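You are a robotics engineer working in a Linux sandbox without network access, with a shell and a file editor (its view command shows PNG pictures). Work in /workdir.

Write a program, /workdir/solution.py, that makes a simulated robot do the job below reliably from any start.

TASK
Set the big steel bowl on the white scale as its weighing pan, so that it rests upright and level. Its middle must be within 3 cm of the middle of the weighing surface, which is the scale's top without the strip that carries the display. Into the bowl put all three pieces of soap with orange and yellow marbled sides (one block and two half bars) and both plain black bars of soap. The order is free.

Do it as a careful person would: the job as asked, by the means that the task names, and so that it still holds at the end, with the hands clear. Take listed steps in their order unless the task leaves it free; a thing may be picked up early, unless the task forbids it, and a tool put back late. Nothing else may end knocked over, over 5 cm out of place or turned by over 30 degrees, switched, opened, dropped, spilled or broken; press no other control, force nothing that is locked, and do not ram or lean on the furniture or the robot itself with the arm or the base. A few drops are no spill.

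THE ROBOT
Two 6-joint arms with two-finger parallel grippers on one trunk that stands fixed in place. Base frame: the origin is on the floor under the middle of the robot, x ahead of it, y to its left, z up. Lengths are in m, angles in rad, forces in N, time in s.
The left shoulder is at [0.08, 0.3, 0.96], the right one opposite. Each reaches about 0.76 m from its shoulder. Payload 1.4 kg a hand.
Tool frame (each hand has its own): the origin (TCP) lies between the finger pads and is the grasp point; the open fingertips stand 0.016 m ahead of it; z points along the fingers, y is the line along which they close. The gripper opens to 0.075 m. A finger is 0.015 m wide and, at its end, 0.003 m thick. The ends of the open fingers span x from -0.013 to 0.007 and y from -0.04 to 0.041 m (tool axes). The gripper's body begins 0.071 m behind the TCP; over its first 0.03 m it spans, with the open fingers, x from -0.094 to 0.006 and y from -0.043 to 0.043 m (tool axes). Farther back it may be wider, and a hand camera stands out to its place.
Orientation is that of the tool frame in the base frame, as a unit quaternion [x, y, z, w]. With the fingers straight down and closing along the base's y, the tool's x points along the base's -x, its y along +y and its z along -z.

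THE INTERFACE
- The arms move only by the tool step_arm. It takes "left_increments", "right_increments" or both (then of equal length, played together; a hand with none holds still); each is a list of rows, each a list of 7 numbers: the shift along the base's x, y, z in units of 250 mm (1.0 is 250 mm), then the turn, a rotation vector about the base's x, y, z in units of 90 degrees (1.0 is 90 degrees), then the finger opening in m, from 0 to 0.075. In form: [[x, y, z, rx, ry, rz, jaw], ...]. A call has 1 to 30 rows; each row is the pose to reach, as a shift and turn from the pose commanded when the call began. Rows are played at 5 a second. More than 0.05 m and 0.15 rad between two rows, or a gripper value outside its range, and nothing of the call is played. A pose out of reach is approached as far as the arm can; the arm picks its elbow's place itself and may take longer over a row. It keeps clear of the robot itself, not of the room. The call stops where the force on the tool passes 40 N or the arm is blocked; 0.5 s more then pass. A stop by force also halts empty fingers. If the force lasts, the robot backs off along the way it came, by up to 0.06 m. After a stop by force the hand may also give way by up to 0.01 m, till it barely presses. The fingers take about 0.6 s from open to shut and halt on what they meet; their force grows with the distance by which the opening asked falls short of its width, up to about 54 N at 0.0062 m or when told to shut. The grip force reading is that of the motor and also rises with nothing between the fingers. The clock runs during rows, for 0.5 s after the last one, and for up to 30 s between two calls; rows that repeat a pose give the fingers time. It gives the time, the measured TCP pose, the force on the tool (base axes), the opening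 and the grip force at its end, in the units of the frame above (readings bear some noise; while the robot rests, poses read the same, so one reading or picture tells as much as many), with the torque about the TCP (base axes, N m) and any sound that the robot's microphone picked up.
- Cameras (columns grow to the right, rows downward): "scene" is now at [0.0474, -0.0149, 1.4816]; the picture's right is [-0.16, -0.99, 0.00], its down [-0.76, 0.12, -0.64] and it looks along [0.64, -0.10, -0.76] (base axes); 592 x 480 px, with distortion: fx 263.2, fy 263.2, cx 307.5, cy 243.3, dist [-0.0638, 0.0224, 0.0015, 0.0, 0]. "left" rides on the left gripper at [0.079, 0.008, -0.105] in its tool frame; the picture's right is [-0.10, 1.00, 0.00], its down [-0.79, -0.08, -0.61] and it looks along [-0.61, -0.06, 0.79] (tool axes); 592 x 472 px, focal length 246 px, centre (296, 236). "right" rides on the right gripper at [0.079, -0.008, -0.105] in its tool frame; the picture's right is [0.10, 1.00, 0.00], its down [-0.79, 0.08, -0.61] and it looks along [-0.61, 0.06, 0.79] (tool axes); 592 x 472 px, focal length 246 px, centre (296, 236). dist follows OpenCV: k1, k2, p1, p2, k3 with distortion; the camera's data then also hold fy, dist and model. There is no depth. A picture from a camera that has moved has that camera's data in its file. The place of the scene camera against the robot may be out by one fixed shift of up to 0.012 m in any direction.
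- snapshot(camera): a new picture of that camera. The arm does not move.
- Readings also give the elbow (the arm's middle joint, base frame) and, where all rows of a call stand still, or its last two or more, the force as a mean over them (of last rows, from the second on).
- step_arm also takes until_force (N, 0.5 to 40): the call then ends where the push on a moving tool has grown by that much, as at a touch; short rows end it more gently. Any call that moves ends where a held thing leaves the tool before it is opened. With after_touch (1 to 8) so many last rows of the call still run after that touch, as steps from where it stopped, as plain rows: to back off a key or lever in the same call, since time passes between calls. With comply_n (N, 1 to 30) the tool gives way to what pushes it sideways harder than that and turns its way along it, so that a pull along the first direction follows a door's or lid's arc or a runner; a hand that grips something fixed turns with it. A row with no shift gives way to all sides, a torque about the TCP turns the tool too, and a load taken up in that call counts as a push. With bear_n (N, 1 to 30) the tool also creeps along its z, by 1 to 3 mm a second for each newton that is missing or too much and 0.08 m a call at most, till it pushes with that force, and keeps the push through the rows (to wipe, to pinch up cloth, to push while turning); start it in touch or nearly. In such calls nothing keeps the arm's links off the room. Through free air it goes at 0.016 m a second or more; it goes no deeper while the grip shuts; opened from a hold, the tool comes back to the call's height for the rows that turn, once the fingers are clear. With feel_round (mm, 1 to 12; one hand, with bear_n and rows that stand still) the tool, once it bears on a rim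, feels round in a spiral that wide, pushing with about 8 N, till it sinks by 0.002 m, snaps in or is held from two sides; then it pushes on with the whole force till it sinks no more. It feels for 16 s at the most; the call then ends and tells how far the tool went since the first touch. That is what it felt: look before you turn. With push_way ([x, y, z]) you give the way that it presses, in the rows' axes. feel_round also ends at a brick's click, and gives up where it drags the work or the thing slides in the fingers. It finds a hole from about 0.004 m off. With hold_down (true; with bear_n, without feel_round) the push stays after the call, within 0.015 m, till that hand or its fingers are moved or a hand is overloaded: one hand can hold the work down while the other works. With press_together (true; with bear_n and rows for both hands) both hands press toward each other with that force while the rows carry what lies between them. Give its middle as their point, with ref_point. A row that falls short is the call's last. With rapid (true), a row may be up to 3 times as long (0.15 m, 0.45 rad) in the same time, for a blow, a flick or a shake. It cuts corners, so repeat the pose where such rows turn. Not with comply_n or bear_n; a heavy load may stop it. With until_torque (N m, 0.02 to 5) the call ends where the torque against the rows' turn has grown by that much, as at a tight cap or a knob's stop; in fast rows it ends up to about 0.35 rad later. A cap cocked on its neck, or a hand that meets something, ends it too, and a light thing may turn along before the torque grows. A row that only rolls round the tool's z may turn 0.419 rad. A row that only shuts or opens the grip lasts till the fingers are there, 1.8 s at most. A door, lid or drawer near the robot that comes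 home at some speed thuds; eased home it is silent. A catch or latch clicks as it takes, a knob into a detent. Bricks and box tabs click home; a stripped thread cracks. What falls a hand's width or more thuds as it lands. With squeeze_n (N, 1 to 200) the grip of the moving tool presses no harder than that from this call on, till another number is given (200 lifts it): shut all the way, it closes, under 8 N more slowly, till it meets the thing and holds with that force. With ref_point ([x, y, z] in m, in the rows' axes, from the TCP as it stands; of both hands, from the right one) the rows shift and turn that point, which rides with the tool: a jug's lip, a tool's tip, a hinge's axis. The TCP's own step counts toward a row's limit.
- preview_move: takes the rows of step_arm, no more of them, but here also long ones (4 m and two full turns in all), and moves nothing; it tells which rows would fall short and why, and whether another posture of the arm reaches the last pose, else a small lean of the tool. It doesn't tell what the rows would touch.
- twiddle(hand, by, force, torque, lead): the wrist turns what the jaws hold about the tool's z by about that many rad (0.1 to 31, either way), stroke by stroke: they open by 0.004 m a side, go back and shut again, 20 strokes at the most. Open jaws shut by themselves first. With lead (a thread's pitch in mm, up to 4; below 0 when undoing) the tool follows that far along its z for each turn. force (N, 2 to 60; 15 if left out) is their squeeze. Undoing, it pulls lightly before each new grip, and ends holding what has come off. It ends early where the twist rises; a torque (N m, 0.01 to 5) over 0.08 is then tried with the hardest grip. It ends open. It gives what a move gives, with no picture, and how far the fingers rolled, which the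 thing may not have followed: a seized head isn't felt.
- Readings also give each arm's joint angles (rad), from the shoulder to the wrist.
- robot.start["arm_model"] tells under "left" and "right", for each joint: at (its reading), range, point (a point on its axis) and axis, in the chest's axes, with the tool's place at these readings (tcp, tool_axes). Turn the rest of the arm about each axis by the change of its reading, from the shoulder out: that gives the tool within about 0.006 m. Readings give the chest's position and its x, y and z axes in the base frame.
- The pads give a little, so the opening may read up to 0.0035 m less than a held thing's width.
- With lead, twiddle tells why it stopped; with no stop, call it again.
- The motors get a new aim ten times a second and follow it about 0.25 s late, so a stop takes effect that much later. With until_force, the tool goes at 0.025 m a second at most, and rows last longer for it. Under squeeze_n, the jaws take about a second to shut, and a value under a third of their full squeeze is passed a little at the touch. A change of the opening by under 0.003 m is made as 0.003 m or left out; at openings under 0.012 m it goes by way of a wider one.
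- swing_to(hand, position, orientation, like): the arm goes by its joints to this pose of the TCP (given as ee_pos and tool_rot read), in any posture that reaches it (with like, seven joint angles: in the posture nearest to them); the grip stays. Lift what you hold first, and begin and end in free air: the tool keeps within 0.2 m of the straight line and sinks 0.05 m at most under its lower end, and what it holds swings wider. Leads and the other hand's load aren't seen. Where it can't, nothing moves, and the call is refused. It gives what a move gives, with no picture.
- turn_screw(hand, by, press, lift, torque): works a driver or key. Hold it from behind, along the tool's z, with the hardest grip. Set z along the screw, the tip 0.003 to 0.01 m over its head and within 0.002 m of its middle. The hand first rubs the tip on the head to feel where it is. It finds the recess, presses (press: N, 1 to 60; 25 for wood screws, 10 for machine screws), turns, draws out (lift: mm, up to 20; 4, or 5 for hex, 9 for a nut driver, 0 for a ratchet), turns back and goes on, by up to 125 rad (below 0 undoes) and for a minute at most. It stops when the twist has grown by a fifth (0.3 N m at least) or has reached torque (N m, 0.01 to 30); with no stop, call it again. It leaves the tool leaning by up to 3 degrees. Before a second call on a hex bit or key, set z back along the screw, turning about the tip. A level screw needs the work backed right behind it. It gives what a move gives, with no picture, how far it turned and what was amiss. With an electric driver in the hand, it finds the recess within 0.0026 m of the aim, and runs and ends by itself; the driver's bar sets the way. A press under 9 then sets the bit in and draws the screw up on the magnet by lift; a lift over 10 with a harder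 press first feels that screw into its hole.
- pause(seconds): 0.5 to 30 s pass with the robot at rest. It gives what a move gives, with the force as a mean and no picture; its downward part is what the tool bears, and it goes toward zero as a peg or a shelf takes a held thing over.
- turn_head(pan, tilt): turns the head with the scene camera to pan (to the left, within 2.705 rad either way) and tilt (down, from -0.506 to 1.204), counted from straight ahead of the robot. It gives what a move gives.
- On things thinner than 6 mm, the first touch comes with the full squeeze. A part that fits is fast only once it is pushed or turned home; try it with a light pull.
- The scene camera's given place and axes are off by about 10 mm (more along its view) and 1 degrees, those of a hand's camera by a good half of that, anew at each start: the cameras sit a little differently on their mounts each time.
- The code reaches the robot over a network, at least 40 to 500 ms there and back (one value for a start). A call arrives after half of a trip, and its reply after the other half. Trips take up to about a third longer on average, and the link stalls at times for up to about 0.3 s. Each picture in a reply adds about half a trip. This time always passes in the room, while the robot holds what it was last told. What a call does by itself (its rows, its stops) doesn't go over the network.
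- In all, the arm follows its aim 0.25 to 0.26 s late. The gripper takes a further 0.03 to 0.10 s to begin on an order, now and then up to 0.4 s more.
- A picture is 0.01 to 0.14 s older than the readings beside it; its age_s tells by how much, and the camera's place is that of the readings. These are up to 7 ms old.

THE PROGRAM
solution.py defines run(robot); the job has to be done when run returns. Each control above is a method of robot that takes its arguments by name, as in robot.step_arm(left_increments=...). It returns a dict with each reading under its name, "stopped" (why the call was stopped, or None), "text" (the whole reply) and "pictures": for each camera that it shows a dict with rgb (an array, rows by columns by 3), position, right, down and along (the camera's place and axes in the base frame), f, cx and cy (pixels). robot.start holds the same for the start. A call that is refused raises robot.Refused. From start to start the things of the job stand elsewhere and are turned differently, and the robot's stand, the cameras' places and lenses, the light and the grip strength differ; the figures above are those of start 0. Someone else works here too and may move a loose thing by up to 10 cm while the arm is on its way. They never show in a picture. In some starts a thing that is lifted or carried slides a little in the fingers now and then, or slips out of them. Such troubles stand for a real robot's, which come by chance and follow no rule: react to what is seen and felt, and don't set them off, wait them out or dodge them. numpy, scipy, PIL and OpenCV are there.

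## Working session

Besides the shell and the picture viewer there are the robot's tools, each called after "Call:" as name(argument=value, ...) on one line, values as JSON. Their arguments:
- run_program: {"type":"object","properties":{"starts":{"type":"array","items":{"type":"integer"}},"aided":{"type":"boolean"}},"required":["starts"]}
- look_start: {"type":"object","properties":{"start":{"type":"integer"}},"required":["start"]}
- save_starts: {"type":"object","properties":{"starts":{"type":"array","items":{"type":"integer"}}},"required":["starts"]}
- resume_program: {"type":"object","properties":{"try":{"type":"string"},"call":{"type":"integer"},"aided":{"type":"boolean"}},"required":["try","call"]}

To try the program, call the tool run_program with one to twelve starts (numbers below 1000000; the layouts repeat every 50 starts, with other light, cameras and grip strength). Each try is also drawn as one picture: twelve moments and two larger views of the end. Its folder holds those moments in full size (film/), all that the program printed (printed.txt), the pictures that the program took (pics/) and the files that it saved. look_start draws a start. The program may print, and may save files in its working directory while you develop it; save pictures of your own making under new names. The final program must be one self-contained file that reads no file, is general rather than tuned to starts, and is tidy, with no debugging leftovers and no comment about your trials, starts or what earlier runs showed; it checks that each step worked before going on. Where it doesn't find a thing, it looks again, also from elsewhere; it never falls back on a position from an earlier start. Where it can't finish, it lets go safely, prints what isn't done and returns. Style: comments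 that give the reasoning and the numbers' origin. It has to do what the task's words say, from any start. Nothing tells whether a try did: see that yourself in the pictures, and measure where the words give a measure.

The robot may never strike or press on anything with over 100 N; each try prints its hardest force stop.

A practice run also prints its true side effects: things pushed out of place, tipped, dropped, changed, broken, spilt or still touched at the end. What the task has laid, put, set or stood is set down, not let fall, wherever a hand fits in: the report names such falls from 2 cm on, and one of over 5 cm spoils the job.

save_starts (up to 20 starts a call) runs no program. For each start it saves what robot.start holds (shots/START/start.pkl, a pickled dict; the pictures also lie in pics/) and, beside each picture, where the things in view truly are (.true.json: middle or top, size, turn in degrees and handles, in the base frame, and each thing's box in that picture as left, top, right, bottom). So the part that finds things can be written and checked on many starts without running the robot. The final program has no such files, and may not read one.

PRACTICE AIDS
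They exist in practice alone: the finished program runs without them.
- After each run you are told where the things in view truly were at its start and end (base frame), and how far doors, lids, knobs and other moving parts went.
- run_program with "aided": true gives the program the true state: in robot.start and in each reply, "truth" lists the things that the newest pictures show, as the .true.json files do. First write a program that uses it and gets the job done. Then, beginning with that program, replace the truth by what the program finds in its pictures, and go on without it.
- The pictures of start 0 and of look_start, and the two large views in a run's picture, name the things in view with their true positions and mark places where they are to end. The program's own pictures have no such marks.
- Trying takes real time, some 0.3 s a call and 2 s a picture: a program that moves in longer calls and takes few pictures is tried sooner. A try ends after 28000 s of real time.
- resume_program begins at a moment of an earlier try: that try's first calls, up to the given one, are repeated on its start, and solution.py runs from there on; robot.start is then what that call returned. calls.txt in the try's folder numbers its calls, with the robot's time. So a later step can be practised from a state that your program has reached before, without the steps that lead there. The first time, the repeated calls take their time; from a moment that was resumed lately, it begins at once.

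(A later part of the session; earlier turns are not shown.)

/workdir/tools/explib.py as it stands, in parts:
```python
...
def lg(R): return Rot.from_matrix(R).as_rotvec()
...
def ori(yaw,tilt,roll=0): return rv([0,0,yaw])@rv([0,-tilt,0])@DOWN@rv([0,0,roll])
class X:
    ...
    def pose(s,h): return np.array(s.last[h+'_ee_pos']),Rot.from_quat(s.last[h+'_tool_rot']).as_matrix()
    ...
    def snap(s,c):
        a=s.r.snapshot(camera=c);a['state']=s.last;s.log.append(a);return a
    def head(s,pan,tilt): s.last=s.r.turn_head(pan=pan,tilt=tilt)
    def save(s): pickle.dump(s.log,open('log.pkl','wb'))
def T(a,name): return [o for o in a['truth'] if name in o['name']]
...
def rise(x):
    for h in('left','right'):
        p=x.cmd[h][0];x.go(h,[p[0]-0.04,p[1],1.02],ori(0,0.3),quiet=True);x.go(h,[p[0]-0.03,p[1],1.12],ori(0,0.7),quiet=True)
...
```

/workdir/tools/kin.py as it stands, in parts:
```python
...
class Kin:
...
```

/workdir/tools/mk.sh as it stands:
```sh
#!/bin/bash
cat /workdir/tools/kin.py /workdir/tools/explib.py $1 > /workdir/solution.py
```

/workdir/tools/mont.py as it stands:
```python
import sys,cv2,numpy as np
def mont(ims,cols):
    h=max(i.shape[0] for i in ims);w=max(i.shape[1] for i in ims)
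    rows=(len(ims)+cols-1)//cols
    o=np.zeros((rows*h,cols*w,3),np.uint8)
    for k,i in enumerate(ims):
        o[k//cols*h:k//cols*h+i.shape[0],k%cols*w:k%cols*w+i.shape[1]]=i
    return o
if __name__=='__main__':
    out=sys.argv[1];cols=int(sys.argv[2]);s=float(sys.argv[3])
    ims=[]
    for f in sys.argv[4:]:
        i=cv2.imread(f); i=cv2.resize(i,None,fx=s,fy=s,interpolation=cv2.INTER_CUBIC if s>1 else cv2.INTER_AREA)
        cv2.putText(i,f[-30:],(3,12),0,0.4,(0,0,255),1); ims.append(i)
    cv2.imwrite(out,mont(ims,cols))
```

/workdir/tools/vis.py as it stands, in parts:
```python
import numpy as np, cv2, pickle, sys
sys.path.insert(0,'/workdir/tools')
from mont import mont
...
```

Call:
run_program(starts=[0], aided=true)

```text
start 0: the program ran to its end; ended at 36 s after 34 calls; force stops 0; side effects: none; picture: runs/006_start0/film.png
truly, at the start (base frame, m): steel mixing bowl middle [0.596, -0.368, 0.922], turned 3.0 degrees; kitchen scale pan top [0.612, -0.08, 0.878], turned 90.0 degrees; marbled soap half bar middle [0.546, 0.21, 0.916], turned -90.0 degrees; marbled soap half bar middle [0.545, 0.209, 0.879], turned -90.0 degrees; marbled soap bar middle [0.539, 0.356, 0.904], turned 81.0 degrees; tar soap bar middle [0.59, 0.067, 0.9], turned -90.0 degrees; tar soap bar middle [0.586, 0.061, 0.873], turned -90.0 degrees; clay soap bar middle [0.608, 0.364, 0.893], turned -90.0 degrees; plain soap bar middle [0.627, 0.241, 0.873], turned -90.0 degrees; plain soap bar middle [0.627, 0.24, 0.9], turned -90.0 degrees; clay soap bar middle [0.63, 0.364, 0.893], turned -90.0 degrees; plain soap bar middle [0.629, 0.223, 0.929], turned -90.0 degrees; rose soap bar middle [0.652, 0.365, 0.893], turned -90.0 degrees; rose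 soap bar middle [0.672, 0.364, 0.892], turned -90.0 degrees; sage soap bar middle [0.695, 0.26, 0.893], turned -90.0 degrees; rose soap bar middle [0.695, 0.364, 0.892], turned -90.0 degrees
truly, at the end (base frame, m): steel mixing bowl middle [0.616, -0.08, 0.94], turned 2.0 degrees; kitchen scale pan top [0.612, -0.08, 0.878], turned 90.0 degrees; marbled soap half bar middle [0.546, 0.21, 0.916], turned -90.0 degrees; marbled soap half bar middle [0.545, 0.209, 0.879], turned -90.0 degrees; marbled soap bar middle [0.539, 0.356, 0.904], turned 81.0 degrees; tar soap bar middle [0.59, 0.067, 0.9], turned -90.0 degrees; tar soap bar middle [0.586, 0.061, 0.873], turned -90.0 degrees; kitchen scale middle [0.63, -0.08, 0.869], turned 90.0 degrees; fresh lavender soap bar middle [0.825, -0.25, 0.872], turned -86.0 degrees; plain soap bar middle [0.629, 0.223, 0.929], turned -90.0 degrees; clay soap bar middle [0.608, 0.364, 0.893], turned -90.0 degrees; plain soap bar middle [0.627, 0.24, 0.9], turned -90.0 degrees; clay soap bar middle [0.63, 0.364, 0.893], turned -90.0 degrees; plain soap bar middle [0.627, 0.241, 0.873], turned -90.0 degrees; rose soap bar middle [0.652, 0.365, 0.893], turned -90.0 degrees; press ram middle [0.96, -0.28, 1.034], slid to -0.0 (shut 0.0, open 0.038)
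truly, parts that move: press ram slides from 0 (shut) to 38 (open) mm: -0 at the start, -0 to -0 on the way, -0 at the end
.854, 0.995])]
16.2 right [ 0.5759 -0.4818  0.9609] err [ -5.8  -7.  -12.4] [-0.9  2.4 -0.5] F [4.7, -2.5, -0.4] T [-0.27, 0.12, -0.03] w 0.015 53.2  ['left_mean force: [1.12, -0.3, 0.02]', 'right_mean force: [5.55, -3.4, 0.34]']
18.2 right [ 0.5759 -0.4818  0.9909] err [ -9.8  -5.6 -15.7] [-0.8  3.  -0.5] F [-6.2, 2.3, -5.3] T [-0.35, 0.0, -0.02] w 0.015 54.1  ['left_mean force: [0.87, -0.1, -0.22]', 'right_mean force: [-7.8, 4.24, -6.66]']
   truth [('steel mixing bowl', [0.592, -0.368, 0.952], 2.0, 3, [0.88, 1.024])]
20.6 right [ 0.5759 -0.4818  1.0309] err [ -7.6  -6.4 -14.2] [-0.8  2.9 -0.4] F [-7.2, 3.8, -5.6] T [-0.34, 0.01, 0.0] w 0.015 53.9  ['left_mean force: [0.94, -0.22, 0.14]', 'right_mean force: [-10.32, 5.32, -8.0]']
   truth [('steel mixing bowl', [0.594, -0.369, 0.993], 2.0, 3, [0.922, 1.065])]
25.2 right [ 0.5919 -0.1938  1.0309] err [-13.3  -8.9 -20.6] [-2.5  4.1  0.4] F [-6.5, -1.8, -6.3] T [-0.41, 0.03, 0.06] w 0.015 54.0  ['left_mean force: [1.09, -0.05, -0.16]', 'right_mean force: [-9.96, -2.3, -7.65]']
   truth [('steel mixing bowl', [0.601, -0.086, 0.981], 3.0, 3, [0.911, 1.05])]
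27.6 right [ 0.5919 -0.1938  1.0009] err [-14.2  -9.7 -25.3] [-2.7  5.2  0.3] F [4.2, 0.2, -0.7] T [-0.41, 0.12, 0.06] w 0.015 53.9  ['left_mean force: [0.86, -0.21, 0.32]', 'right_mean force: [5.44, 0.89, -1.51]']
   truth [('steel mixing bowl', [0.6, -0.087, 0.945], 3.0, 4, [0.873, 1.017])]
29.7 right [ 0.5919 -0.1938  0.9789] err [ -3.6  -6.8 -10.3] [-1.7  1.8  0.3] F [5.5, 1.9, 1.1] T [-0.31, 0.12, 0.05] w 0.015 53.8  ['left_mean force: [0.77, -0.12, 0.13]', 'right_mean force: [5.73, 1.29, 0.86]']
   truth [('steel mixing bowl', [0.612, -0.083, 0.942], 3.0, 1, [0.876, 1.008])]
31.5 right [ 0.5919 -0.1938  0.9689] err [-2.6 -5.8 -2. ] [-1.1  0.7  0.2] F [6.1, 0.1, 3.9] T [-0.16, 0.18, 0.06] w 0.015 54.1  ['left_mean force: [0.99, 0.01, -0.14]', 'right_mean force: [6.45, 0.97, 4.08]']
   truth [('steel mixing bowl', [0.614, -0.082, 0.942], 3.0, 2, [0.873, 1.011])]
33.5 right [ 0.5919 -0.1938  0.9689] err [-0.7 -3.8 -2.5] [-0.2  0.4 -0.2] F [5.0, 0.8, 2.2] T [-0.13, 0.09, 0.02] w 0.0398 0.0  ['left_mean force: [1.09, 0.0, 0.31]', 'right_mean force: [5.42, 0.73, 2.01]']
   truth [('steel mixing bowl', [0.616, -0.08, 0.94], 2.0, 0, [0.878, 1.003])]
35.3 right [ 0.5879 -0.2167  1.0658] err [-3.5  0.1  5.3] [ 0.7 -0.9 -0.4] F [-9.9, -1.6, -6.6] T [0.0, -0.12, -0.03] w 0.0398 0.1  
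   truth [('steel mixing bowl', [0.616, -0.08, 0.94], 2.0, 0, [0.878, 1.003])]
```

```bash
cd /workdir; R=$(ls -d runs/*/ | tail -1); cut -c1-230 $R/printed.txt; cat > tools/pm.py <<'E'
import sys,glob;sys.path.insert(0,'/workdir/tools')
from mont import *
R=sys.argv[1];sel=sys.argv[2] if len(sys.argv)>2 else ''
fs=[f for f in sorted(glob.glob(R+'/pics/*.png')) if '000_' not in f and sel in f]
if len(sys.argv)>3: fs=eval('fs['+sys.argv[3]+']')
ims=[]
for f in fs:
    i=cv2.imread(f)
    if 'scene' in f: i=cv2.resize(i[110:350,150:446],None,fx=2,fy=2,interpolation=cv2.INTER_CUBIC)
    i=cv2.resize(i,None,fx=0.75,fy=0.75,interpolation=cv2.INTER_AREA)
    cv2.putText(i,f[-14:],(3,14),0,0.5,(0,0,255),1);ims.append(i)
cv2.imwrite('/workdir/view/a.png',mont(ims,4))
E
python3 tools/pm.py $R
```

```text
   truth [('steel mixing bowl', [0.596, -0.368, 0.922], 3.0, 0, [0.86, 0.985])]
(array([-0.4459,  0.6829,  1.1084,  0.6947,  1.1989, -0.0475]), np.float64(5.168895896805057e-05))
10.4 right [ 0.5717 -0.506   1.0526] err [-6.3  5.9  0.4] [-1.   0.   0.3] F [-4.1, 2.7, -1.6] T [-0.09, -0.05, -0.02] w 0.05 0.1  ["right hand out of reach, approached as far as the arm can: row 11 (row 11: the arm can't take tha
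12.2 right [ 0.5759 -0.4818  0.9609] err [-1.7 -2.5 -7.6] [1.1 1.  0. ] F [7.1, -4.8, 2.0] T [0.02, 0.04, 0.06] w 0.05 0.1  
   truth [('steel mixing bowl', [0.596, -0.368, 0.922], 3.0, 0, [0.86, 0.985])]
14.4 right [ 0.5759 -0.4818  0.9609] err [ -5.8  -7.  -12.4] [-0.9  2.4 -0.5] F [6.0, -4.0, 0.8] T [-0.32, 0.14, 0.0] w 0.015 54.2  ['left_mean force: [1.15, 0.02, -0.19]', 'right_mean force: [6.01, -3.8, 0.73]']
   truth [('steel mixing bowl', [0.596, -0.37, 0.925], 2.0, 3, [0.854, 0.995])]
16.2 right [ 0.5759 -0.4818  0.9609] err [ -5.8  -7.  -12.4] [-0.9  2.4 -0.5] F [4.7, -2.5, -0.4] T [-0.27, 0.12, -0.03] w 0.015 53.2  ['left_mean force: [1.12, -0.3, 0.02]', 'right_mean force: [5.55, -3.4, 0.34]']
18.2 right [ 0.5759 -0.4818  0.9909] err [ -9.8  -5.6 -15.7] [-0.8  3.  -0.5] F [-6.2, 2.3, -5.3] T [-0.35, 0.0, -0.02] w 0.015 54.1  ['left_mean force: [0.87, -0.1, -0.22]', 'right_mean force: [-7.8, 4.24, -6.66]']
   truth [('steel mixing bowl', [0.592, -0.368, 0.952], 2.0, 3, [0.88, 1.024])]
20.6 right [ 0.5759 -0.4818  1.0309] err [ -7.6  -6.4 -14.2] [-0.8  2.9 -0.4] F [-7.2, 3.8, -5.6] T [-0.34, 0.01, 0.0] w 0.015 53.9  ['left_mean force: [0.94, -0.22, 0.14]', 'right_mean force: [-10.32, 5.32, -8.0]']
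   truth [('steel mixing bowl', [0.594, -0.369, 0.993], 2.0, 3, [0.922, 1.065])]
25.2 right [ 0.5919 -0.1938  1.0309] err [-13.3  -8.9 -20.6] [-2.5  4.1  0.4] F [-6.5, -1.8, -6.3] T [-0.41, 0.03, 0.06] w 0.015 54.0  ['left_mean force: [1.09, -0.05, -0.16]', 'right_mean force: [-9.96, -2.3, -7.65]']
   truth [('steel mixing bowl', [0.601, -0.086, 0.981], 3.0, 3, [0.911, 1.05])]
27.6 right [ 0.5919 -0.1938  1.0009] err [-14.2  -9.7 -25.3] [-2.7  5.2  0.3] F [4.2, 0.2, -0.7] T [-0.41, 0.12, 0.06] w 0.015 53.9  ['left_mean force: [0.86, -0.21, 0.32]', 'right_mean force: [5.44, 0.89, -1.51]']
   truth [('steel mixing bowl', [0.6, -0.087, 0.945], 3.0, 4, [0.873, 1.017])]
29.7 right [ 0.5919 -0.1938  0.9789] err [ -3.6  -6.8 -10.3] [-1.7  1.8  0.3] F [5.5, 1.9, 1.1] T [-0.31, 0.12, 0.05] w 0.015 53.8  ['left_mean force: [0.77, -0.12, 0.13]', 'right_mean force: [5.73, 1.29, 0.86]']
   truth [('steel mixing bowl', [0.612, -0.083, 0.942], 3.0, 1, [0.876, 1.008])]
31.5 right [ 0.5919 -0.1938  0.9689] err [-2.6 -5.8 -2. ] [-1.1  0.7  0.2] F [6.1, 0.1, 3.9] T [-0.16, 0.18, 0.06] w 0.015 54.1  ['left_mean force: [0.99, 0.01, -0.14]', 'right_mean force: [6.45, 0.97, 4.08]']
   truth [('steel mixing bowl', [0.614, -0.082, 0.942], 3.0, 2, [0.873, 1.011])]
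33.5 right [ 0.5919 -0.1938  0.9689] err [-0.7 -3.8 -2.5] [-0.2  0.4 -0.2] F [5.0, 0.8, 2.2] T [-0.13, 0.09, 0.02] w 0.0398 0.0  ['left_mean force: [1.09, 0.0, 0.31]', 'right_mean force: [5.42, 0.73, 2.01]']
   truth [('steel mixing bowl', [0.616, -0.08, 0.94], 2.0, 0, [0.878, 1.003])]
35.3 right [ 0.5879 -0.2167  1.0658] err [-3.5  0.1  5.3] [ 0.7 -0.9 -0.4] F [-9.9, -1.6, -6.6] T [0.0, -0.12, -0.03] w 0.0398 0.1  
   truth [('steel mixing bowl', [0.616, -0.08, 0.94], 2.0, 0, [0.878, 1.003])]
```

View /workdir/view/a.png

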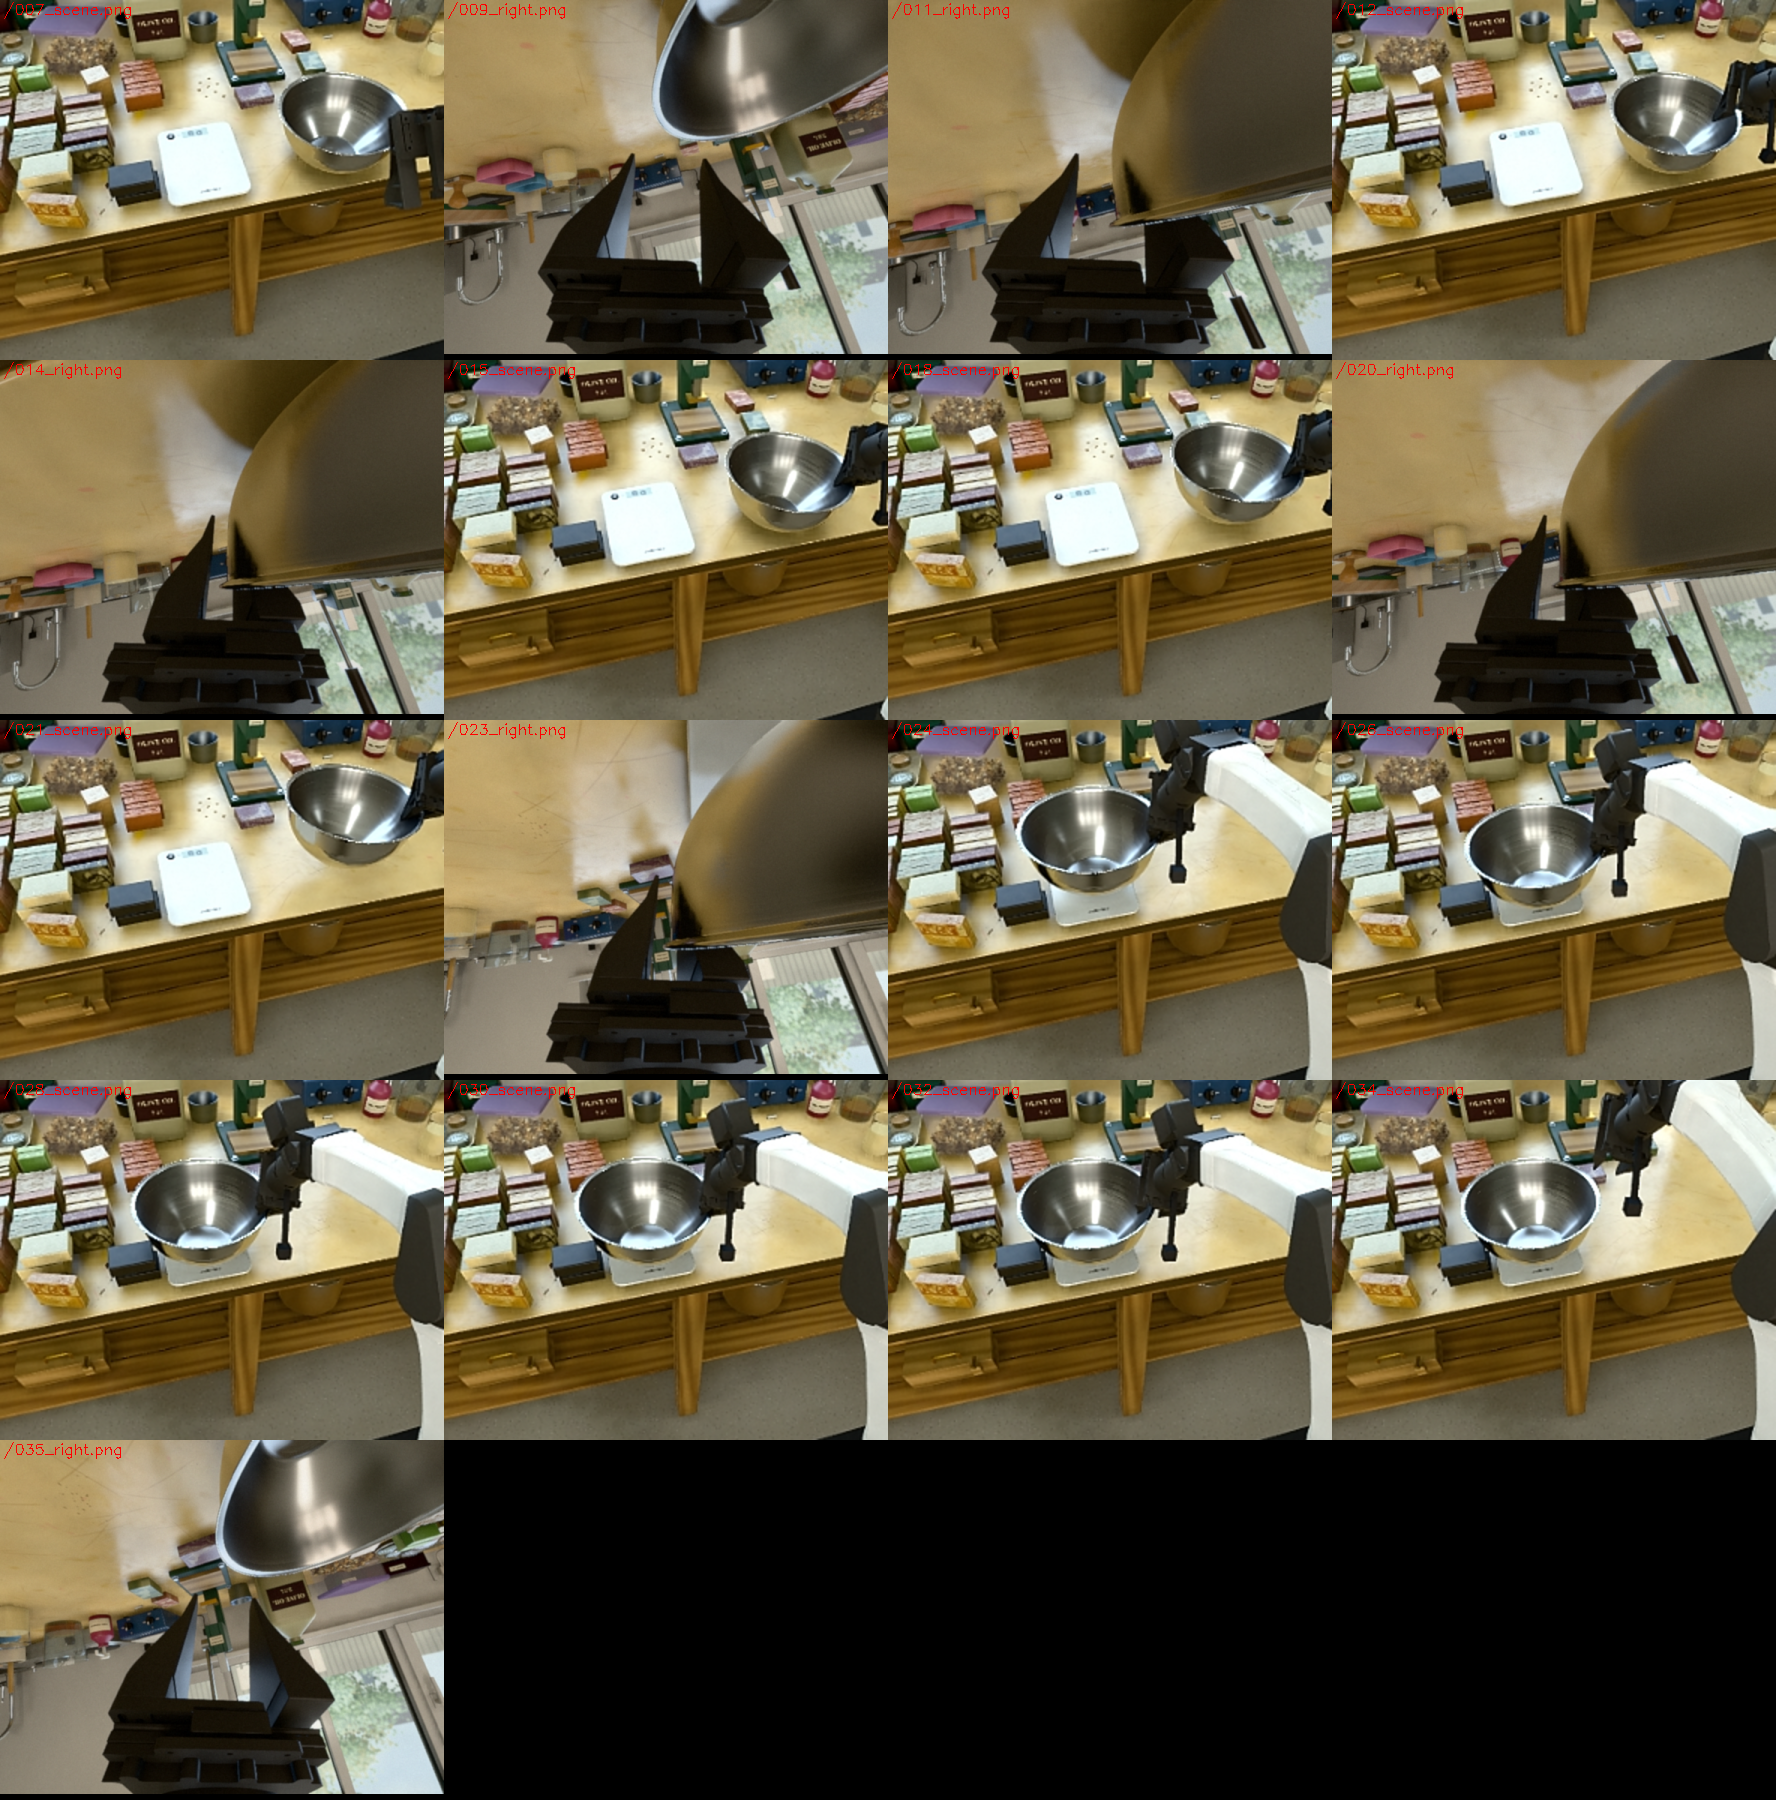

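```bash
cd /workdir; cat > tools/ana.py <<'E'
import numpy as np
from scipy.spatial.transform import Rotation as Rot
def rv(v): return Rot.from_rotvec(v).as_matrix()
SIDE={'left':1,'right':-1}
def ik(h,p,R):
    p=np.asarray(p);x,z=R[...,0],R[...,2]
    W=p-0.1663*z-0.044*x-[0.06,0.3*SIDE[h],0.96]
    az=np.arctan2(W[...,1],W[...,0]);c,s=np.cos(az),np.sin(az)
    zr=z[...,0]*c+z[...,1]*s;zt=-z[...,0]*s+z[...,1]*c
    pit=np.arctan2(-z[...,2],zr);yaw=np.arcsin(np.clip(zt,-1,1))
    r=np.hypot(W[...,0],W[...,1])-0.02-0.074*np.cos(pit);hh=W[...,2]+0.074*np.sin(pit)
    d=np.hypot(r,hh);a,b=0.264,np.hypot(.245,.06)
    bend=np.arccos(np.clip((d*d-a*a-b*b)/(2*a*b),-1,1))
    q2=np.arctan2(r,hh)-np.arctan2(b*np.sin(bend),a+b*np.cos(bend));q3=bend+np.arctan2(.06,.245)
    q4=pit-(q2+q3-np.pi/2)
    dn=np.stack([-np.sin(pit)*c,-np.sin(pit)*s,-np.cos(pit)],-1)
    roll=np.arctan2((np.cross(dn,x)*z).sum(-1),(dn*x).sum(-1))
    return dict(az=az,q2=q2,q3=q3,q4=q4,yaw=yaw,roll=roll,spare=a+b-d)
def ok(h,p,R,sp=0.008):
    k=ik(h,p,R);return (k['spare']>sp)&(abs(k['q4'])<1.48)&(abs(k['yaw'])<1.4)&(abs(k['roll'])<1.98)
def hand(w):
    P=[]
    for s in(1,-1):
        for t in np.linspace(0,1,6):
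            z=0.014-t*0.076
            for x in(0.005-0.003*t,-0.009-0.08*t,-0.002-0.04*t):
                P+= [[x,s*(w/2),z],[x,s*(w/2+0.003+0.017*t*t),z]]
    for x in np.linspace(-0.094,0.006,5):
        for y in(-.043,0,.043):
            for z in(-.071,-.1):P.append([x,y,z])
    nb=len(P)
    for t in np.linspace(0,1,8):
        for d in ([0,0.006,0],[0,-0.006,0],[0,0,0.006]):P.append(np.array([-0.015,0,-0.125])*(1-t)+t*np.array([0.085,0,-0.113])+d)
    for d in np.vstack([np.eye(3),-np.eye(3)])*0.02: P.append(np.array([0.085,0,-0.113])+d)
    for z in(-.12,-.15,-.18):
        for a in np.arange(8)*np.pi/4:P.append([-0.044+.03*np.cos(a),.03*np.sin(a),z])
    return np.array(P)
PH=np.array([0.007,0.012,0.025,0.05,0.075,0.1,0.125]);PR=np.array([0.045,0.055,0.072,0.093,0.106,0.113,0.115])
def bowl_d(P,c):
    r=np.hypot(P[...,0]-c[0],P[...,1]-c[1]);z=P[...,2]-c[2]
    prof=np.c_[np.r_[0,PR+0.006],np.r_[0.001,PH-0.006*np.linspace(1,1,7)]]
    best=np.full(r.shape,9.)
    for a,b in zip(prof[:-1],prof[1:]):
        e=b-a;t=np.clip(((r-a[0])*e[0]+(z-a[1])*e[1])/(e@e),0,1);best=np.minimum(best,np.hypot(r-a[0]-t*e[0],z-a[1]-t*e[1]))
    return best-0.007
def floor(r): return np.interp(r,np.r_[0,PR,0.116],np.r_[0.007,PH,1])
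E
cat > /tmp/a.py <<'E'
import sys;sys.path.insert(0,'/workdir/tools')
from ana import *
import itertools
np.set_printoptions(precision=3,suppress=True,linewidth=200)
DOWN=np.diag([-1.,1,-1])
def grasps(h,c,yawc):
    out=[]
    for beta in range(0,31,3):
        for flip in(0,np.pi):
            al=[a for a in range(-20,51,5) for sb in(1,-1) if ok(h,np.array(c),rv([0,0,yawc+flip-np.pi/2])@rv([sb*np.radians(beta),0,0])@rv([0,-np.radians(a),0])@DOWN)]
            if al: out.append((beta,int(flip>0),min(al),max(al)))
        if len(out)>=2:break
    return out[:2]
for px in(.512,.562,.612):
  for py in(-.13,-.08,-.03,.02):
    print(px,py,'tarL',grasps('left',[px-.022,py+.147,.905],0),'tarR',grasps('right',[px-.022,py+.147,.905],0),'halfL',grasps('left',[px-.066,py+.29,.92],-.42),'halfR',grasps('right',[px-.066,py+.29,.92],-.42))
# deepest TCP in the bowl
G=np.array(list(itertools.product(np.radians(np.arange(-30,31,15)),np.radians(np.arange(0,71,5)),np.radians(np.arange(-120,121,15)))))
H=hand(0.06)
for px in(.512,.562,.612):
  for py in(-.13,-.08,-.03,.02):
    s=''
    for h in('left','right'):
        b=np.array([0.06,0.3*SIDE[h]]);c=np.array([px,py,0.878]);u=c[:2]-b;az=np.arctan2(u[1],u[0]);u/=np.linalg.norm(u)
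        R=Rot.from_euler('ZYZ',np.c_[az+G[:,0],-G[:,1],-G[:,2]]).as_matrix()@DOWN
        for back in(0,0.03):
          res=None
          for z in np.arange(0.025,0.2,0.01):
            p=np.r_[c[:2]-u*back,0.878+z];m=ok(h,p,R,0.012)
            if m.any():
                d=bowl_d(np.einsum('nij,kj->nki',R[m],H)+p,c).min(1)
                if d.max()>0.008:
                    g=G[m][d>0.008];res=(round(z,3),np.degrees(g[np.argmin(g[:,1])]).round().tolist());break
          s+=f' {h[0]}{back} {res[0]} {res[1]}' if res else f' {h[0]}{back} none'
    print(px,py,s)
E
python3 /tmp/a.py
```

```text
0.512 -0.13 tarL [(0, 0, 25, 50), (3, 0, 20, 50)] tarR [(0, 1, 30, 50), (3, 1, 25, 50)] halfL [(0, 0, -20, 40), (0, 1, -20, 50)] halfR [(0, 1, 40, 50), (3, 1, 40, 50)]
0.512 -0.08 tarL [(0, 0, 10, 50), (0, 1, -20, -5)] tarR [(0, 1, 40, 50), (3, 1, 35, 50)] halfL [(0, 0, -20, 30), (0, 1, -20, 50)] halfR [(0, 1, 50, 50), (3, 1, 45, 50)]
0.512 -0.03 tarL [(0, 0, 0, 50), (0, 1, -20, 10)] tarR [(0, 1, 50, 50), (3, 1, 45, 50)] halfL [(0, 0, -20, 20), (0, 1, -20, 50)] halfR [(30, 1, 50, 50)]
0.512 0.02 tarL [(0, 0, -10, 50), (0, 1, -20, 15)] tarR [(6, 1, 50, 50), (9, 1, 50, 50)] halfL [(0, 0, -20, 5), (0, 1, -20, 50)] halfR []
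0.562 -0.13 tarL [(0, 0, 45, 50), (3, 0, 40, 50)] tarR [(0, 1, 50, 50), (3, 1, 45, 50)] halfL [(0, 0, -20, 15), (0, 1, -10, 50)] halfR [(0, 1, 50, 50), (3, 1, 45, 50)]
0.562 -0.08 tarL [(0, 0, 35, 50), (0, 1, -20, -15)] tarR [(3, 1, 50, 50), (6, 1, 50, 50)] halfL [(0, 0, -20, 15), (0, 1, -10, 50)] halfR [(15, 1, 50, 50), (18, 1, 50, 50)]
0.562 -0.03 tarL [(0, 0, 30, 50), (0, 1, -20, -10)] tarR [(12, 1, 50, 50), (15, 1, 45, 50)] halfL [(0, 0, -20, 15), (0, 1, -5, 50)] halfR []
0.562 0.02 tarL [(0, 0, 20, 50), (0, 1, -20, 0)] tarR [(21, 1, 50, 50), (24, 1, 50, 50)] halfL [(0, 0, -20, 5), (0, 1, -5, 50)] halfR []
0.612 -0.13 tarL [(9, 0, 50, 50), (12, 0, 45, 50)] tarR [(12, 1, 50, 50), (15, 1, 45, 50)] halfL [(3, 0, -20, -10), (3, 1, 30, 45)] halfR [(15, 1, 50, 50), (18, 1, 50, 50)]
0.612 -0.08 tarL [(9, 0, 45, 50), (12, 0, 35, 50)] tarR [(18, 1, 50, 50), (21, 1, 45, 50)] halfL [(0, 0, -20, -10), (0, 1, 25, 50)] halfR []
0.612 -0.03 tarL [(6, 0, 50, 50), (9, 0, 35, 50)] tarR [(27, 1, 50, 50), (30, 1, 45, 50)] halfL [(0, 0, -20, 0), (0, 1, 15, 50)] halfR []
0.612 0.02 tarL [(6, 0, 50, 50), (9, 0, 30, 50)] tarR [] halfL [(0, 0, -20, 0), (0, 1, 15, 50)] halfR []
0.512 -0.13  l0 0.105 [-30.0, 40.0, 75.0] l0.03 0.075 [-15.0, 35.0, 45.0] r0 0.035 [-30.0, 0.0, 75.0] r0.03 0.045 [-30.0, 5.0, -75.0]
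0.512 -0.08  l0 0.085 [-30.0, 35.0, 60.0] l0.03 0.065 [-30.0, 30.0, 30.0] r0 0.035 [-30.0, 5.0, 75.0] r0.03 0.045 [-30.0, 5.0, 30.0]
0.512 -0.03  l0 0.065 [-30.0, 25.0, 60.0] l0.03 0.055 [-15.0, 25.0, -45.0] r0 0.045 [-30.0, 15.0, 60.0] r0.03 0.055 [-15.0, 15.0, -60.0]
0.512 0.02  l0 0.045 [-30.0, 15.0, 60.0] l0.03 0.055 [-15.0, 15.0, -60.0] r0 0.065 [-30.0, 25.0, 60.0] r0.03 0.055 [-30.0, 25.0, -60.0]
0.562 -0.13  l0 0.115 [-15.0, 50.0, 75.0] l0.03 0.075 [-15.0, 50.0, 0.0] r0 0.045 [-30.0, 15.0, 60.0] r0.03 0.055 [-15.0, 15.0, -60.0]
0.562 -0.08  l0 0.105 [-30.0, 45.0, 60.0] l0.03 0.075 [-30.0, 40.0, 30.0] r0 0.055 [-30.0, 20.0, 60.0] r0.03 0.055 [-15.0, 20.0, 15.0]
0.562 -0.03  l0 0.085 [-15.0, 35.0, 60.0] l0.03 0.065 [-15.0, 30.0, 45.0] r0 0.075 [-30.0, 30.0, 60.0] r0.03 0.055 [-15.0, 25.0, -45.0]
0.562 0.02  l0 0.075 [-30.0, 30.0, 60.0] l0.03 0.055 [-15.0, 25.0, 30.0] r0 0.085 [-30.0, 35.0, 60.0] r0.03 0.065 [-15.0, 30.0, 30.0]
0.612 -0.13  l0 0.125 [-15.0, 60.0, 75.0] l0.03 0.095 [-15.0, 60.0, 0.0] r0 0.075 [-30.0, 30.0, 60.0] r0.03 0.055 [-15.0, 25.0, 30.0]
0.612 -0.08  l0 0.125 [-30.0, 55.0, 75.0] l0.03 0.075 [-15.0, 50.0, 0.0] r0 0.085 [-30.0, 35.0, 60.0] r0.03 0.065 [-30.0, 30.0, 30.0]
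0.612 -0.03  l0 0.115 [-15.0, 45.0, 75.0] l0.03 0.075 [-15.0, 45.0, -15.0] r0 0.095 [-30.0, 40.0, 60.0] r0.03 0.075 [-30.0, 35.0, 45.0]
0.612 0.02  l0 0.095 [-15.0, 40.0, 60.0] l0.03 0.075 [-30.0, 35.0, 45.0] r0 0.105 [-15.0, 45.0, 60.0] r0.03 0.075 [-15.0, 40.0, 30.0]
```

```bash
cd /workdir; grep -o "right hand out of reach.*" runs/006_start0/printed.txt; cat >> tools/ana.py <<'E'
def fk(h,q):
    az,q2,q3,q4,yaw,roll=q
    pit=q2+q3+q4-np.pi/2;e=q2+q3-np.arctan2(.06,.245);b=np.hypot(.245,.06)
    r=0.02+.264*np.sin(q2)+b*np.sin(e)+.074*np.cos(pit);z=.264*np.cos(q2)+b*np.cos(e)-.074*np.sin(pit)
    R=rv([0,0,az])@rv([0,pit,0])@rv([0,0,yaw])@np.array([[0,0,1.],[0,1,0],[-1,0,0]])@rv([0,0,roll])
    return np.array([.06+r*np.cos(az),.3*SIDE[h]+r*np.sin(az),.96+z])+.1663*R[:,2]+.044*R[:,0],R
def qof(h,p,R):
    k=ik(h,np.array(p,float),R);return np.array([k[n] for n in('az','q2','q3','q4','yaw','roll')])
E
cat >> tools/explib.py <<'E'
def jgo(x,h,p,R,jaw=None,quiet=True,hold=1):
    p0,R0=x.cmd[h];qa,qb=qof(h,p0,R0),qof(h,p,R)
    if jaw is not None:x.jaw[h]=jaw
    for n in range(1,29):
        P=[fk(h,qa+(qb-qa)*k/n) for k in range(n+1)]
        if all(np.linalg.norm(a[0]-b[0])<0.04 and np.linalg.norm(lg(a[1]@b[1].T))<0.14 for a,b in zip(P,P[1:])):break
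    rows=[list((a-p0)/.25)+list(lg(b@R0.T)/(np.pi/2))+[x.jaw[h]] for a,b in P[1:]+[P[-1]]*hold]
    a=x.r.step_arm(**{h+'_increments':rows});x.last=a;x.cmd[h]=list(P[-1]);a['cmd']=(h,*P[-1]);x.log.append(a)
    if 'out of reach' in a['text'] or a['stopped']:
        print([l for l in a['text'].split('\n') if 'out of reach' in l],a['stopped'],ik(h,np.array(p),R));x.cmd[h]=list(x.pose(h))
E
sed -i 's#cat /workdir/tools/kin.py#cat /workdir/tools/kin.py /workdir/tools/ana.py#' tools/mk.sh
python3 - <<'E'
import sys;sys.path.insert(0,'tools')
from ana import *
from kin import Kin
import pickle
d=pickle.load(open('shots/3/start.pkl','rb'))
for h in SIDE:
    k=Kin(d['arm_model'][h]);q=np.array([.3,.5,1.2,.6,1.9,-.7]);p,R,_,_=k.fk(q);qq=qof(h,p,R);print(qq,fk(h,qq)[0]-p,np.abs(fk(h,qq)[1]-R).max())
E
cat > exp/e3.py <<'E'
def run(robot):
    x=X(robot); rise(x); x.head(0,0.9)
    jgo(x,'left',[0.25,0.5,1.1],ori(0.7,0.6));jgo(x,'right',[0.25,-0.5,1.1],ori(-0.7,0.6))
    a=x.snap('scene'); pan=np.array(T(a,'pan')[0]['top'])
    jgo(x,'left',[0.35,0.3,1.1],ori(0,0.6))
    for dx,dy,z,yaw,tilt,roll in [(-.13,.36,1.02,0,.2,0),(-.1,.25,1.02,-.2,.3,0),(-.1,.25,1.02,-.2,.3,.9),(-.1,.25,1.02,-.2,.3,1.7),(-.1,.25,1.02,-.2,.3,0),(-.1,.25,1.02,-.2,.3,-.9),(-.1,.25,1.02,-.2,.3,-1.7),(-.1,.25,1.02,-.2,.3,0),
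         (-.07,.14,1.02,-.4,.5,0),(-.05,.14,1.02,-1.1,.7,0),(-.03,.0,1.02,-.6,.8,0),(-.03,.0,1.02,-.6,.8,1.2),(-.03,.0,1.02,-.6,.8,-1.2),(-.15,.14,1.0,-.4,.1,0)]:
        jgo(x,'left',[pan[0]+dx,pan[1]+dy,z],ori(yaw,tilt,roll));x.snap('left')
    x.save()
E
tools/mk.sh exp/e3.py
```

```text
right hand out of reach, approached as far as the arm can: row 11 (row 11: the arm can't take that pose from this posture; short by 0.009 m and 0.0 rad)"]
[-0.30009954  0.49970696  1.20078399  0.59963661  0.32924129  0.69989857] [1.11022302e-16 0.00000000e+00 0.00000000e+00] 2.220446049250313e-16
[ 0.30007766  0.49981558  1.20048548  0.59967117 -0.32929134 -0.70002252] [-1.11022302e-16  2.77555756e-17  0.00000000e+00] 6.106226635438361e-16
```

Call:
run_program(starts=[1,5,15], aided=true)

```text
start 1: the program ran to its end; ended at 62 s after 37 calls; force stops 0; side effects: none; picture: runs/007_start1/film.png
truly, at the start (base frame, m): steel mixing bowl middle [0.571, -0.366, 0.922], turned 92.0 degrees; kitchen scale pan top [0.562, -0.13, 0.878], turned 90.0 degrees; marbled soap half bar middle [0.496, 0.16, 0.916], turned -90.0 degrees; marbled soap half bar middle [0.495, 0.159, 0.879], turned -90.0 degrees; marbled soap bar middle [0.489, 0.312, 0.904], turned -71.0 degrees; tar soap bar middle [0.54, 0.017, 0.9], turned -90.0 degrees; tar soap bar middle [0.536, 0.011, 0.873], turned -90.0 degrees; clay soap bar middle [0.558, 0.314, 0.893], turned -90.0 degrees; clay soap bar middle [0.58, 0.314, 0.893], turned -90.0 degrees; plain soap bar middle [0.577, 0.191, 0.873], turned -90.0 degrees; plain soap bar middle [0.577, 0.19, 0.9], turned -90.0 degrees; rose soap bar middle [0.602, 0.315, 0.893], turned -90.0 degrees; plain soap bar middle [0.579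, 0.173, 0.929], turned -90.0 degrees; rose soap bar middle [0.622, 0.314, 0.892], turned -90.0 degrees; kitchen scale middle [0.58, -0.13, 0.869], turned 90.0 degrees; rose soap bar middle [0.645, 0.314, 0.892], turned -90.0 degrees
truly, at the end (base frame, m): steel mixing bowl middle [0.571, -0.366, 0.922], turned 92.0 degrees; kitchen scale pan top [0.562, -0.13, 0.878], turned 90.0 degrees; marbled soap half bar middle [0.496, 0.16, 0.916], turned -90.0 degrees; marbled soap half bar middle [0.495, 0.159, 0.879], turned -90.0 degrees; marbled soap bar middle [0.489, 0.312, 0.904], turned -71.0 degrees; tar soap bar middle [0.54, 0.017, 0.9], turned -90.0 degrees; tar soap bar middle [0.536, 0.011, 0.873], turned -90.0 degrees; soap shaving middle [0.501, 0.088, 0.861], turned -120.0 degrees; kitchen scale middle [0.58, -0.13, 0.869], turned 90.0 degrees; plain soap bar middle [0.579, 0.173, 0.929], turned -90.0 degrees; charcoal soap bar middle [0.629, 0.099, 0.893], turned -90.0 degrees; kitchen scale tare button middle [0.666, -0.075, 0.879], slid to -0.0 (shut 0.0, open 0.002); plain soap bar middle [0.577, 0.19, 0.9], turned -90.0 degrees; plain soap bar middle [0.577, 0.191, 0.873], turned -90.0 degrees; plum soap bar middle [0.665, 0.102, 0.894], turned -90.0 degrees; butter soap bar middle [0.694, 0.096, 0.894], turned -90.0 degrees
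truly, parts that move: kitchen scale tare button slides from 0 (shut) to 2 (open) mm: -0 at the start, -0 to -0 on the way, -0 at the end
['left hand out of reach, approached as far as the arm can: row 8 (row 8: joint 4 at its end (1 is at the shoulder); short by 0.023 m and 0.14 rad)'] None {'az': np.float64(-0.6730528039451793), 'q2': np.float64(1.0136203739474985), 'q3': np.float64(0.2401710078601731), 'q4': np.float64(1.7914827525081278), 'yaw': np.float64(0.026925569675253103), 'roll': np.float64(-0.27175500679056797), 'spare': np.float64(-0.019923960243470873)}

start 5: the program ran to its end; ended at 51 s after 37 calls; force stops 0; side effects: none; picture: runs/007_start5/film.png
truly, at the start (base frame, m): steel mixing bowl middle [0.54, -0.31, 0.922], turned -90.0 degrees; kitchen scale pan top [0.512, -0.08, 0.878], turned 90.0 degrees; marbled soap half bar middle [0.446, 0.21, 0.916], turned -90.0 degrees; marbled soap half bar middle [0.445, 0.209, 0.879], turned -90.0 degrees; marbled soap bar middle [0.453, 0.327, 0.904], turned 93.0 degrees; tar soap bar middle [0.49, 0.067, 0.9], turned -90.0 degrees; tar soap bar middle [0.486, 0.061, 0.873], turned -90.0 degrees; clay soap bar middle [0.508, 0.364, 0.893], turned -90.0 degrees; plain soap bar middle [0.527, 0.241, 0.873], turned -90.0 degrees; plain soap bar middle [0.527, 0.24, 0.9], turned -90.0 degrees; clay soap bar middle [0.53, 0.364, 0.893], turned -90.0 degrees; plain soap bar middle [0.529, 0.223, 0.929], turned -90.0 degrees; rose soap bar middle [0.552, 0.365, 0.893], turned -90.0 degrees; rose soap bar middle [0.572, 0.364, 0.892], turned -90.0 degrees; sage soap bar middle [0.595, 0.26, 0.893], turned -90.0 degrees; rose soap bar middle [0.595, 0.364, 0.892], turned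 -90.0 degrees
truly, at the end (base frame, m): steel mixing bowl middle [0.54, -0.31, 0.922], turned -90.0 degrees; kitchen scale pan top [0.512, -0.08, 0.878], turned 90.0 degrees; marbled soap half bar middle [0.446, 0.21, 0.916], turned -90.0 degrees; marbled soap half bar middle [0.445, 0.209, 0.879], turned -90.0 degrees; marbled soap bar middle [0.453, 0.327, 0.904], turned 93.0 degrees; tar soap bar middle [0.49, 0.067, 0.9], turned -90.0 degrees; tar soap bar middle [0.486, 0.061, 0.873], turned -90.0 degrees; soap shaving middle [0.451, 0.138, 0.861], turned -120.0 degrees; soap crumb middle [0.52, 0.125, 0.861], turned -82.0 degrees; plain soap bar middle [0.529, 0.223, 0.929], turned -90.0 degrees; kitchen scale middle [0.53, -0.08, 0.869], turned 90.0 degrees; charcoal soap bar middle [0.579, 0.149, 0.893], turned -90.0 degrees; plain soap bar middle [0.527, 0.24, 0.9], turned -90.0 degrees; plain soap bar middle [0.527, 0.241, 0.873], turned -90.0 degrees; plum soap bar middle [0.615, 0.152, 0.894], turned -90.0 degrees; kitchen scale tare button middle [0.616, -0.025, 0.879], slid to -0.0 (shut 0.0, open 0.002)
truly, parts that move: kitchen scale tare button slides from 0 (shut) to 2 (open) mm: -0 at the start, -0 to -0 on the way, -0 at the end

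start 15: the program ran to its end; ended at 62 s after 37 calls; force stops 0; side effects: none; picture: runs/007_start15/film.png
truly, at the start (base frame, m): steel mixing bowl middle [0.617, -0.389, 0.922], turned -167.0 degrees; kitchen scale pan top [0.612, -0.03, 0.878], turned 90.0 degrees; marbled soap half bar middle [0.546, 0.26, 0.916], turned -90.0 degrees; marbled soap half bar middle [0.545, 0.259, 0.879], turned -90.0 degrees; marbled soap bar middle [0.526, 0.391, 0.904], turned -126.0 degrees; tar soap bar middle [0.59, 0.117, 0.9], turned -90.0 degrees; tar soap bar middle [0.586, 0.111, 0.873], turned -90.0 degrees; plain soap bar middle [0.627, 0.291, 0.873], turned -90.0 degrees; plain soap bar middle [0.627, 0.29, 0.9], turned -90.0 degrees; plain soap bar middle [0.629, 0.273, 0.929], turned -90.0 degrees; clay soap bar middle [0.63, 0.414, 0.893], turned -90.0 degrees; rose soap bar middle [0.672, 0.414, 0.892], turned -90.0 degrees; sage soap bar middle [0.695, 0.31, 0.893], turned -90.0 degrees; charcoal soap bar middle [0.679, 0.199, 0.893], turned -90.0 degrees; rose soap bar middle [0.695, 0.414, 0.892], turned -90.0 degrees; sage soap bar middle [0.719, 0.309, 0.893], turned -90.0 degrees
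truly, at the end (base frame, m): steel mixing bowl middle [0.617, -0.389, 0.922], turned -167.0 degrees; kitchen scale pan top [0.612, -0.03, 0.878], turned 90.0 degrees; marbled soap half bar middle [0.546, 0.26, 0.916], turned -90.0 degrees; marbled soap half bar middle [0.545, 0.259, 0.879], turned -90.0 degrees; marbled soap bar middle [0.526, 0.391, 0.904], turned -126.0 degrees; tar soap bar middle [0.59, 0.117, 0.9], turned -90.0 degrees; tar soap bar middle [0.586, 0.111, 0.873], turned -90.0 degrees; soap shaving middle [0.551, 0.188, 0.861], turned -120.0 degrees; kitchen scale middle [0.63, -0.03, 0.869], turned 90.0 degrees; charcoal soap bar middle [0.679, 0.199, 0.893], turned -90.0 degrees; kitchen scale tare button middle [0.716, 0.025, 0.879], slid to -0.0 (shut 0.0, open 0.002); plain soap bar middle [0.629, 0.273, 0.929], turned -90.0 degrees; plum soap bar middle [0.715, 0.202, 0.894], turned -90.0 degrees; plain soap bar middle [0.627, 0.29, 0.9], turned -90.0 degrees; plain soap bar middle [0.627, 0.291, 0.873], turned -90.0 degrees; sage soap bar middle [0.695, 0.31, 0.893], turned -90.0 degrees
truly, parts that move: kitchen scale tare button slides from 0 (shut) to 2 (open) mm: -0 at the start, -0 to -0 on the way, -0 at the end
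['left hand out of reach, approached as far as the arm can: row 8 (row 8: joint 4 at its end (1 is at the shoulder); short by 0.019 m and 0.122 rad)'] None {'az': np.float64(-0.43912742913351044), 'q2': np.float64(1.0029715706602451), 'q3': np.float64(0.2401710078601731), 'q4': np.float64(1.7985261044353624), 'yaw': np.float64(0.00390523822811895), 'roll': np.float64(-0.03893215292127509), 'spare': np.float64(-0.010894715632774332)}
```

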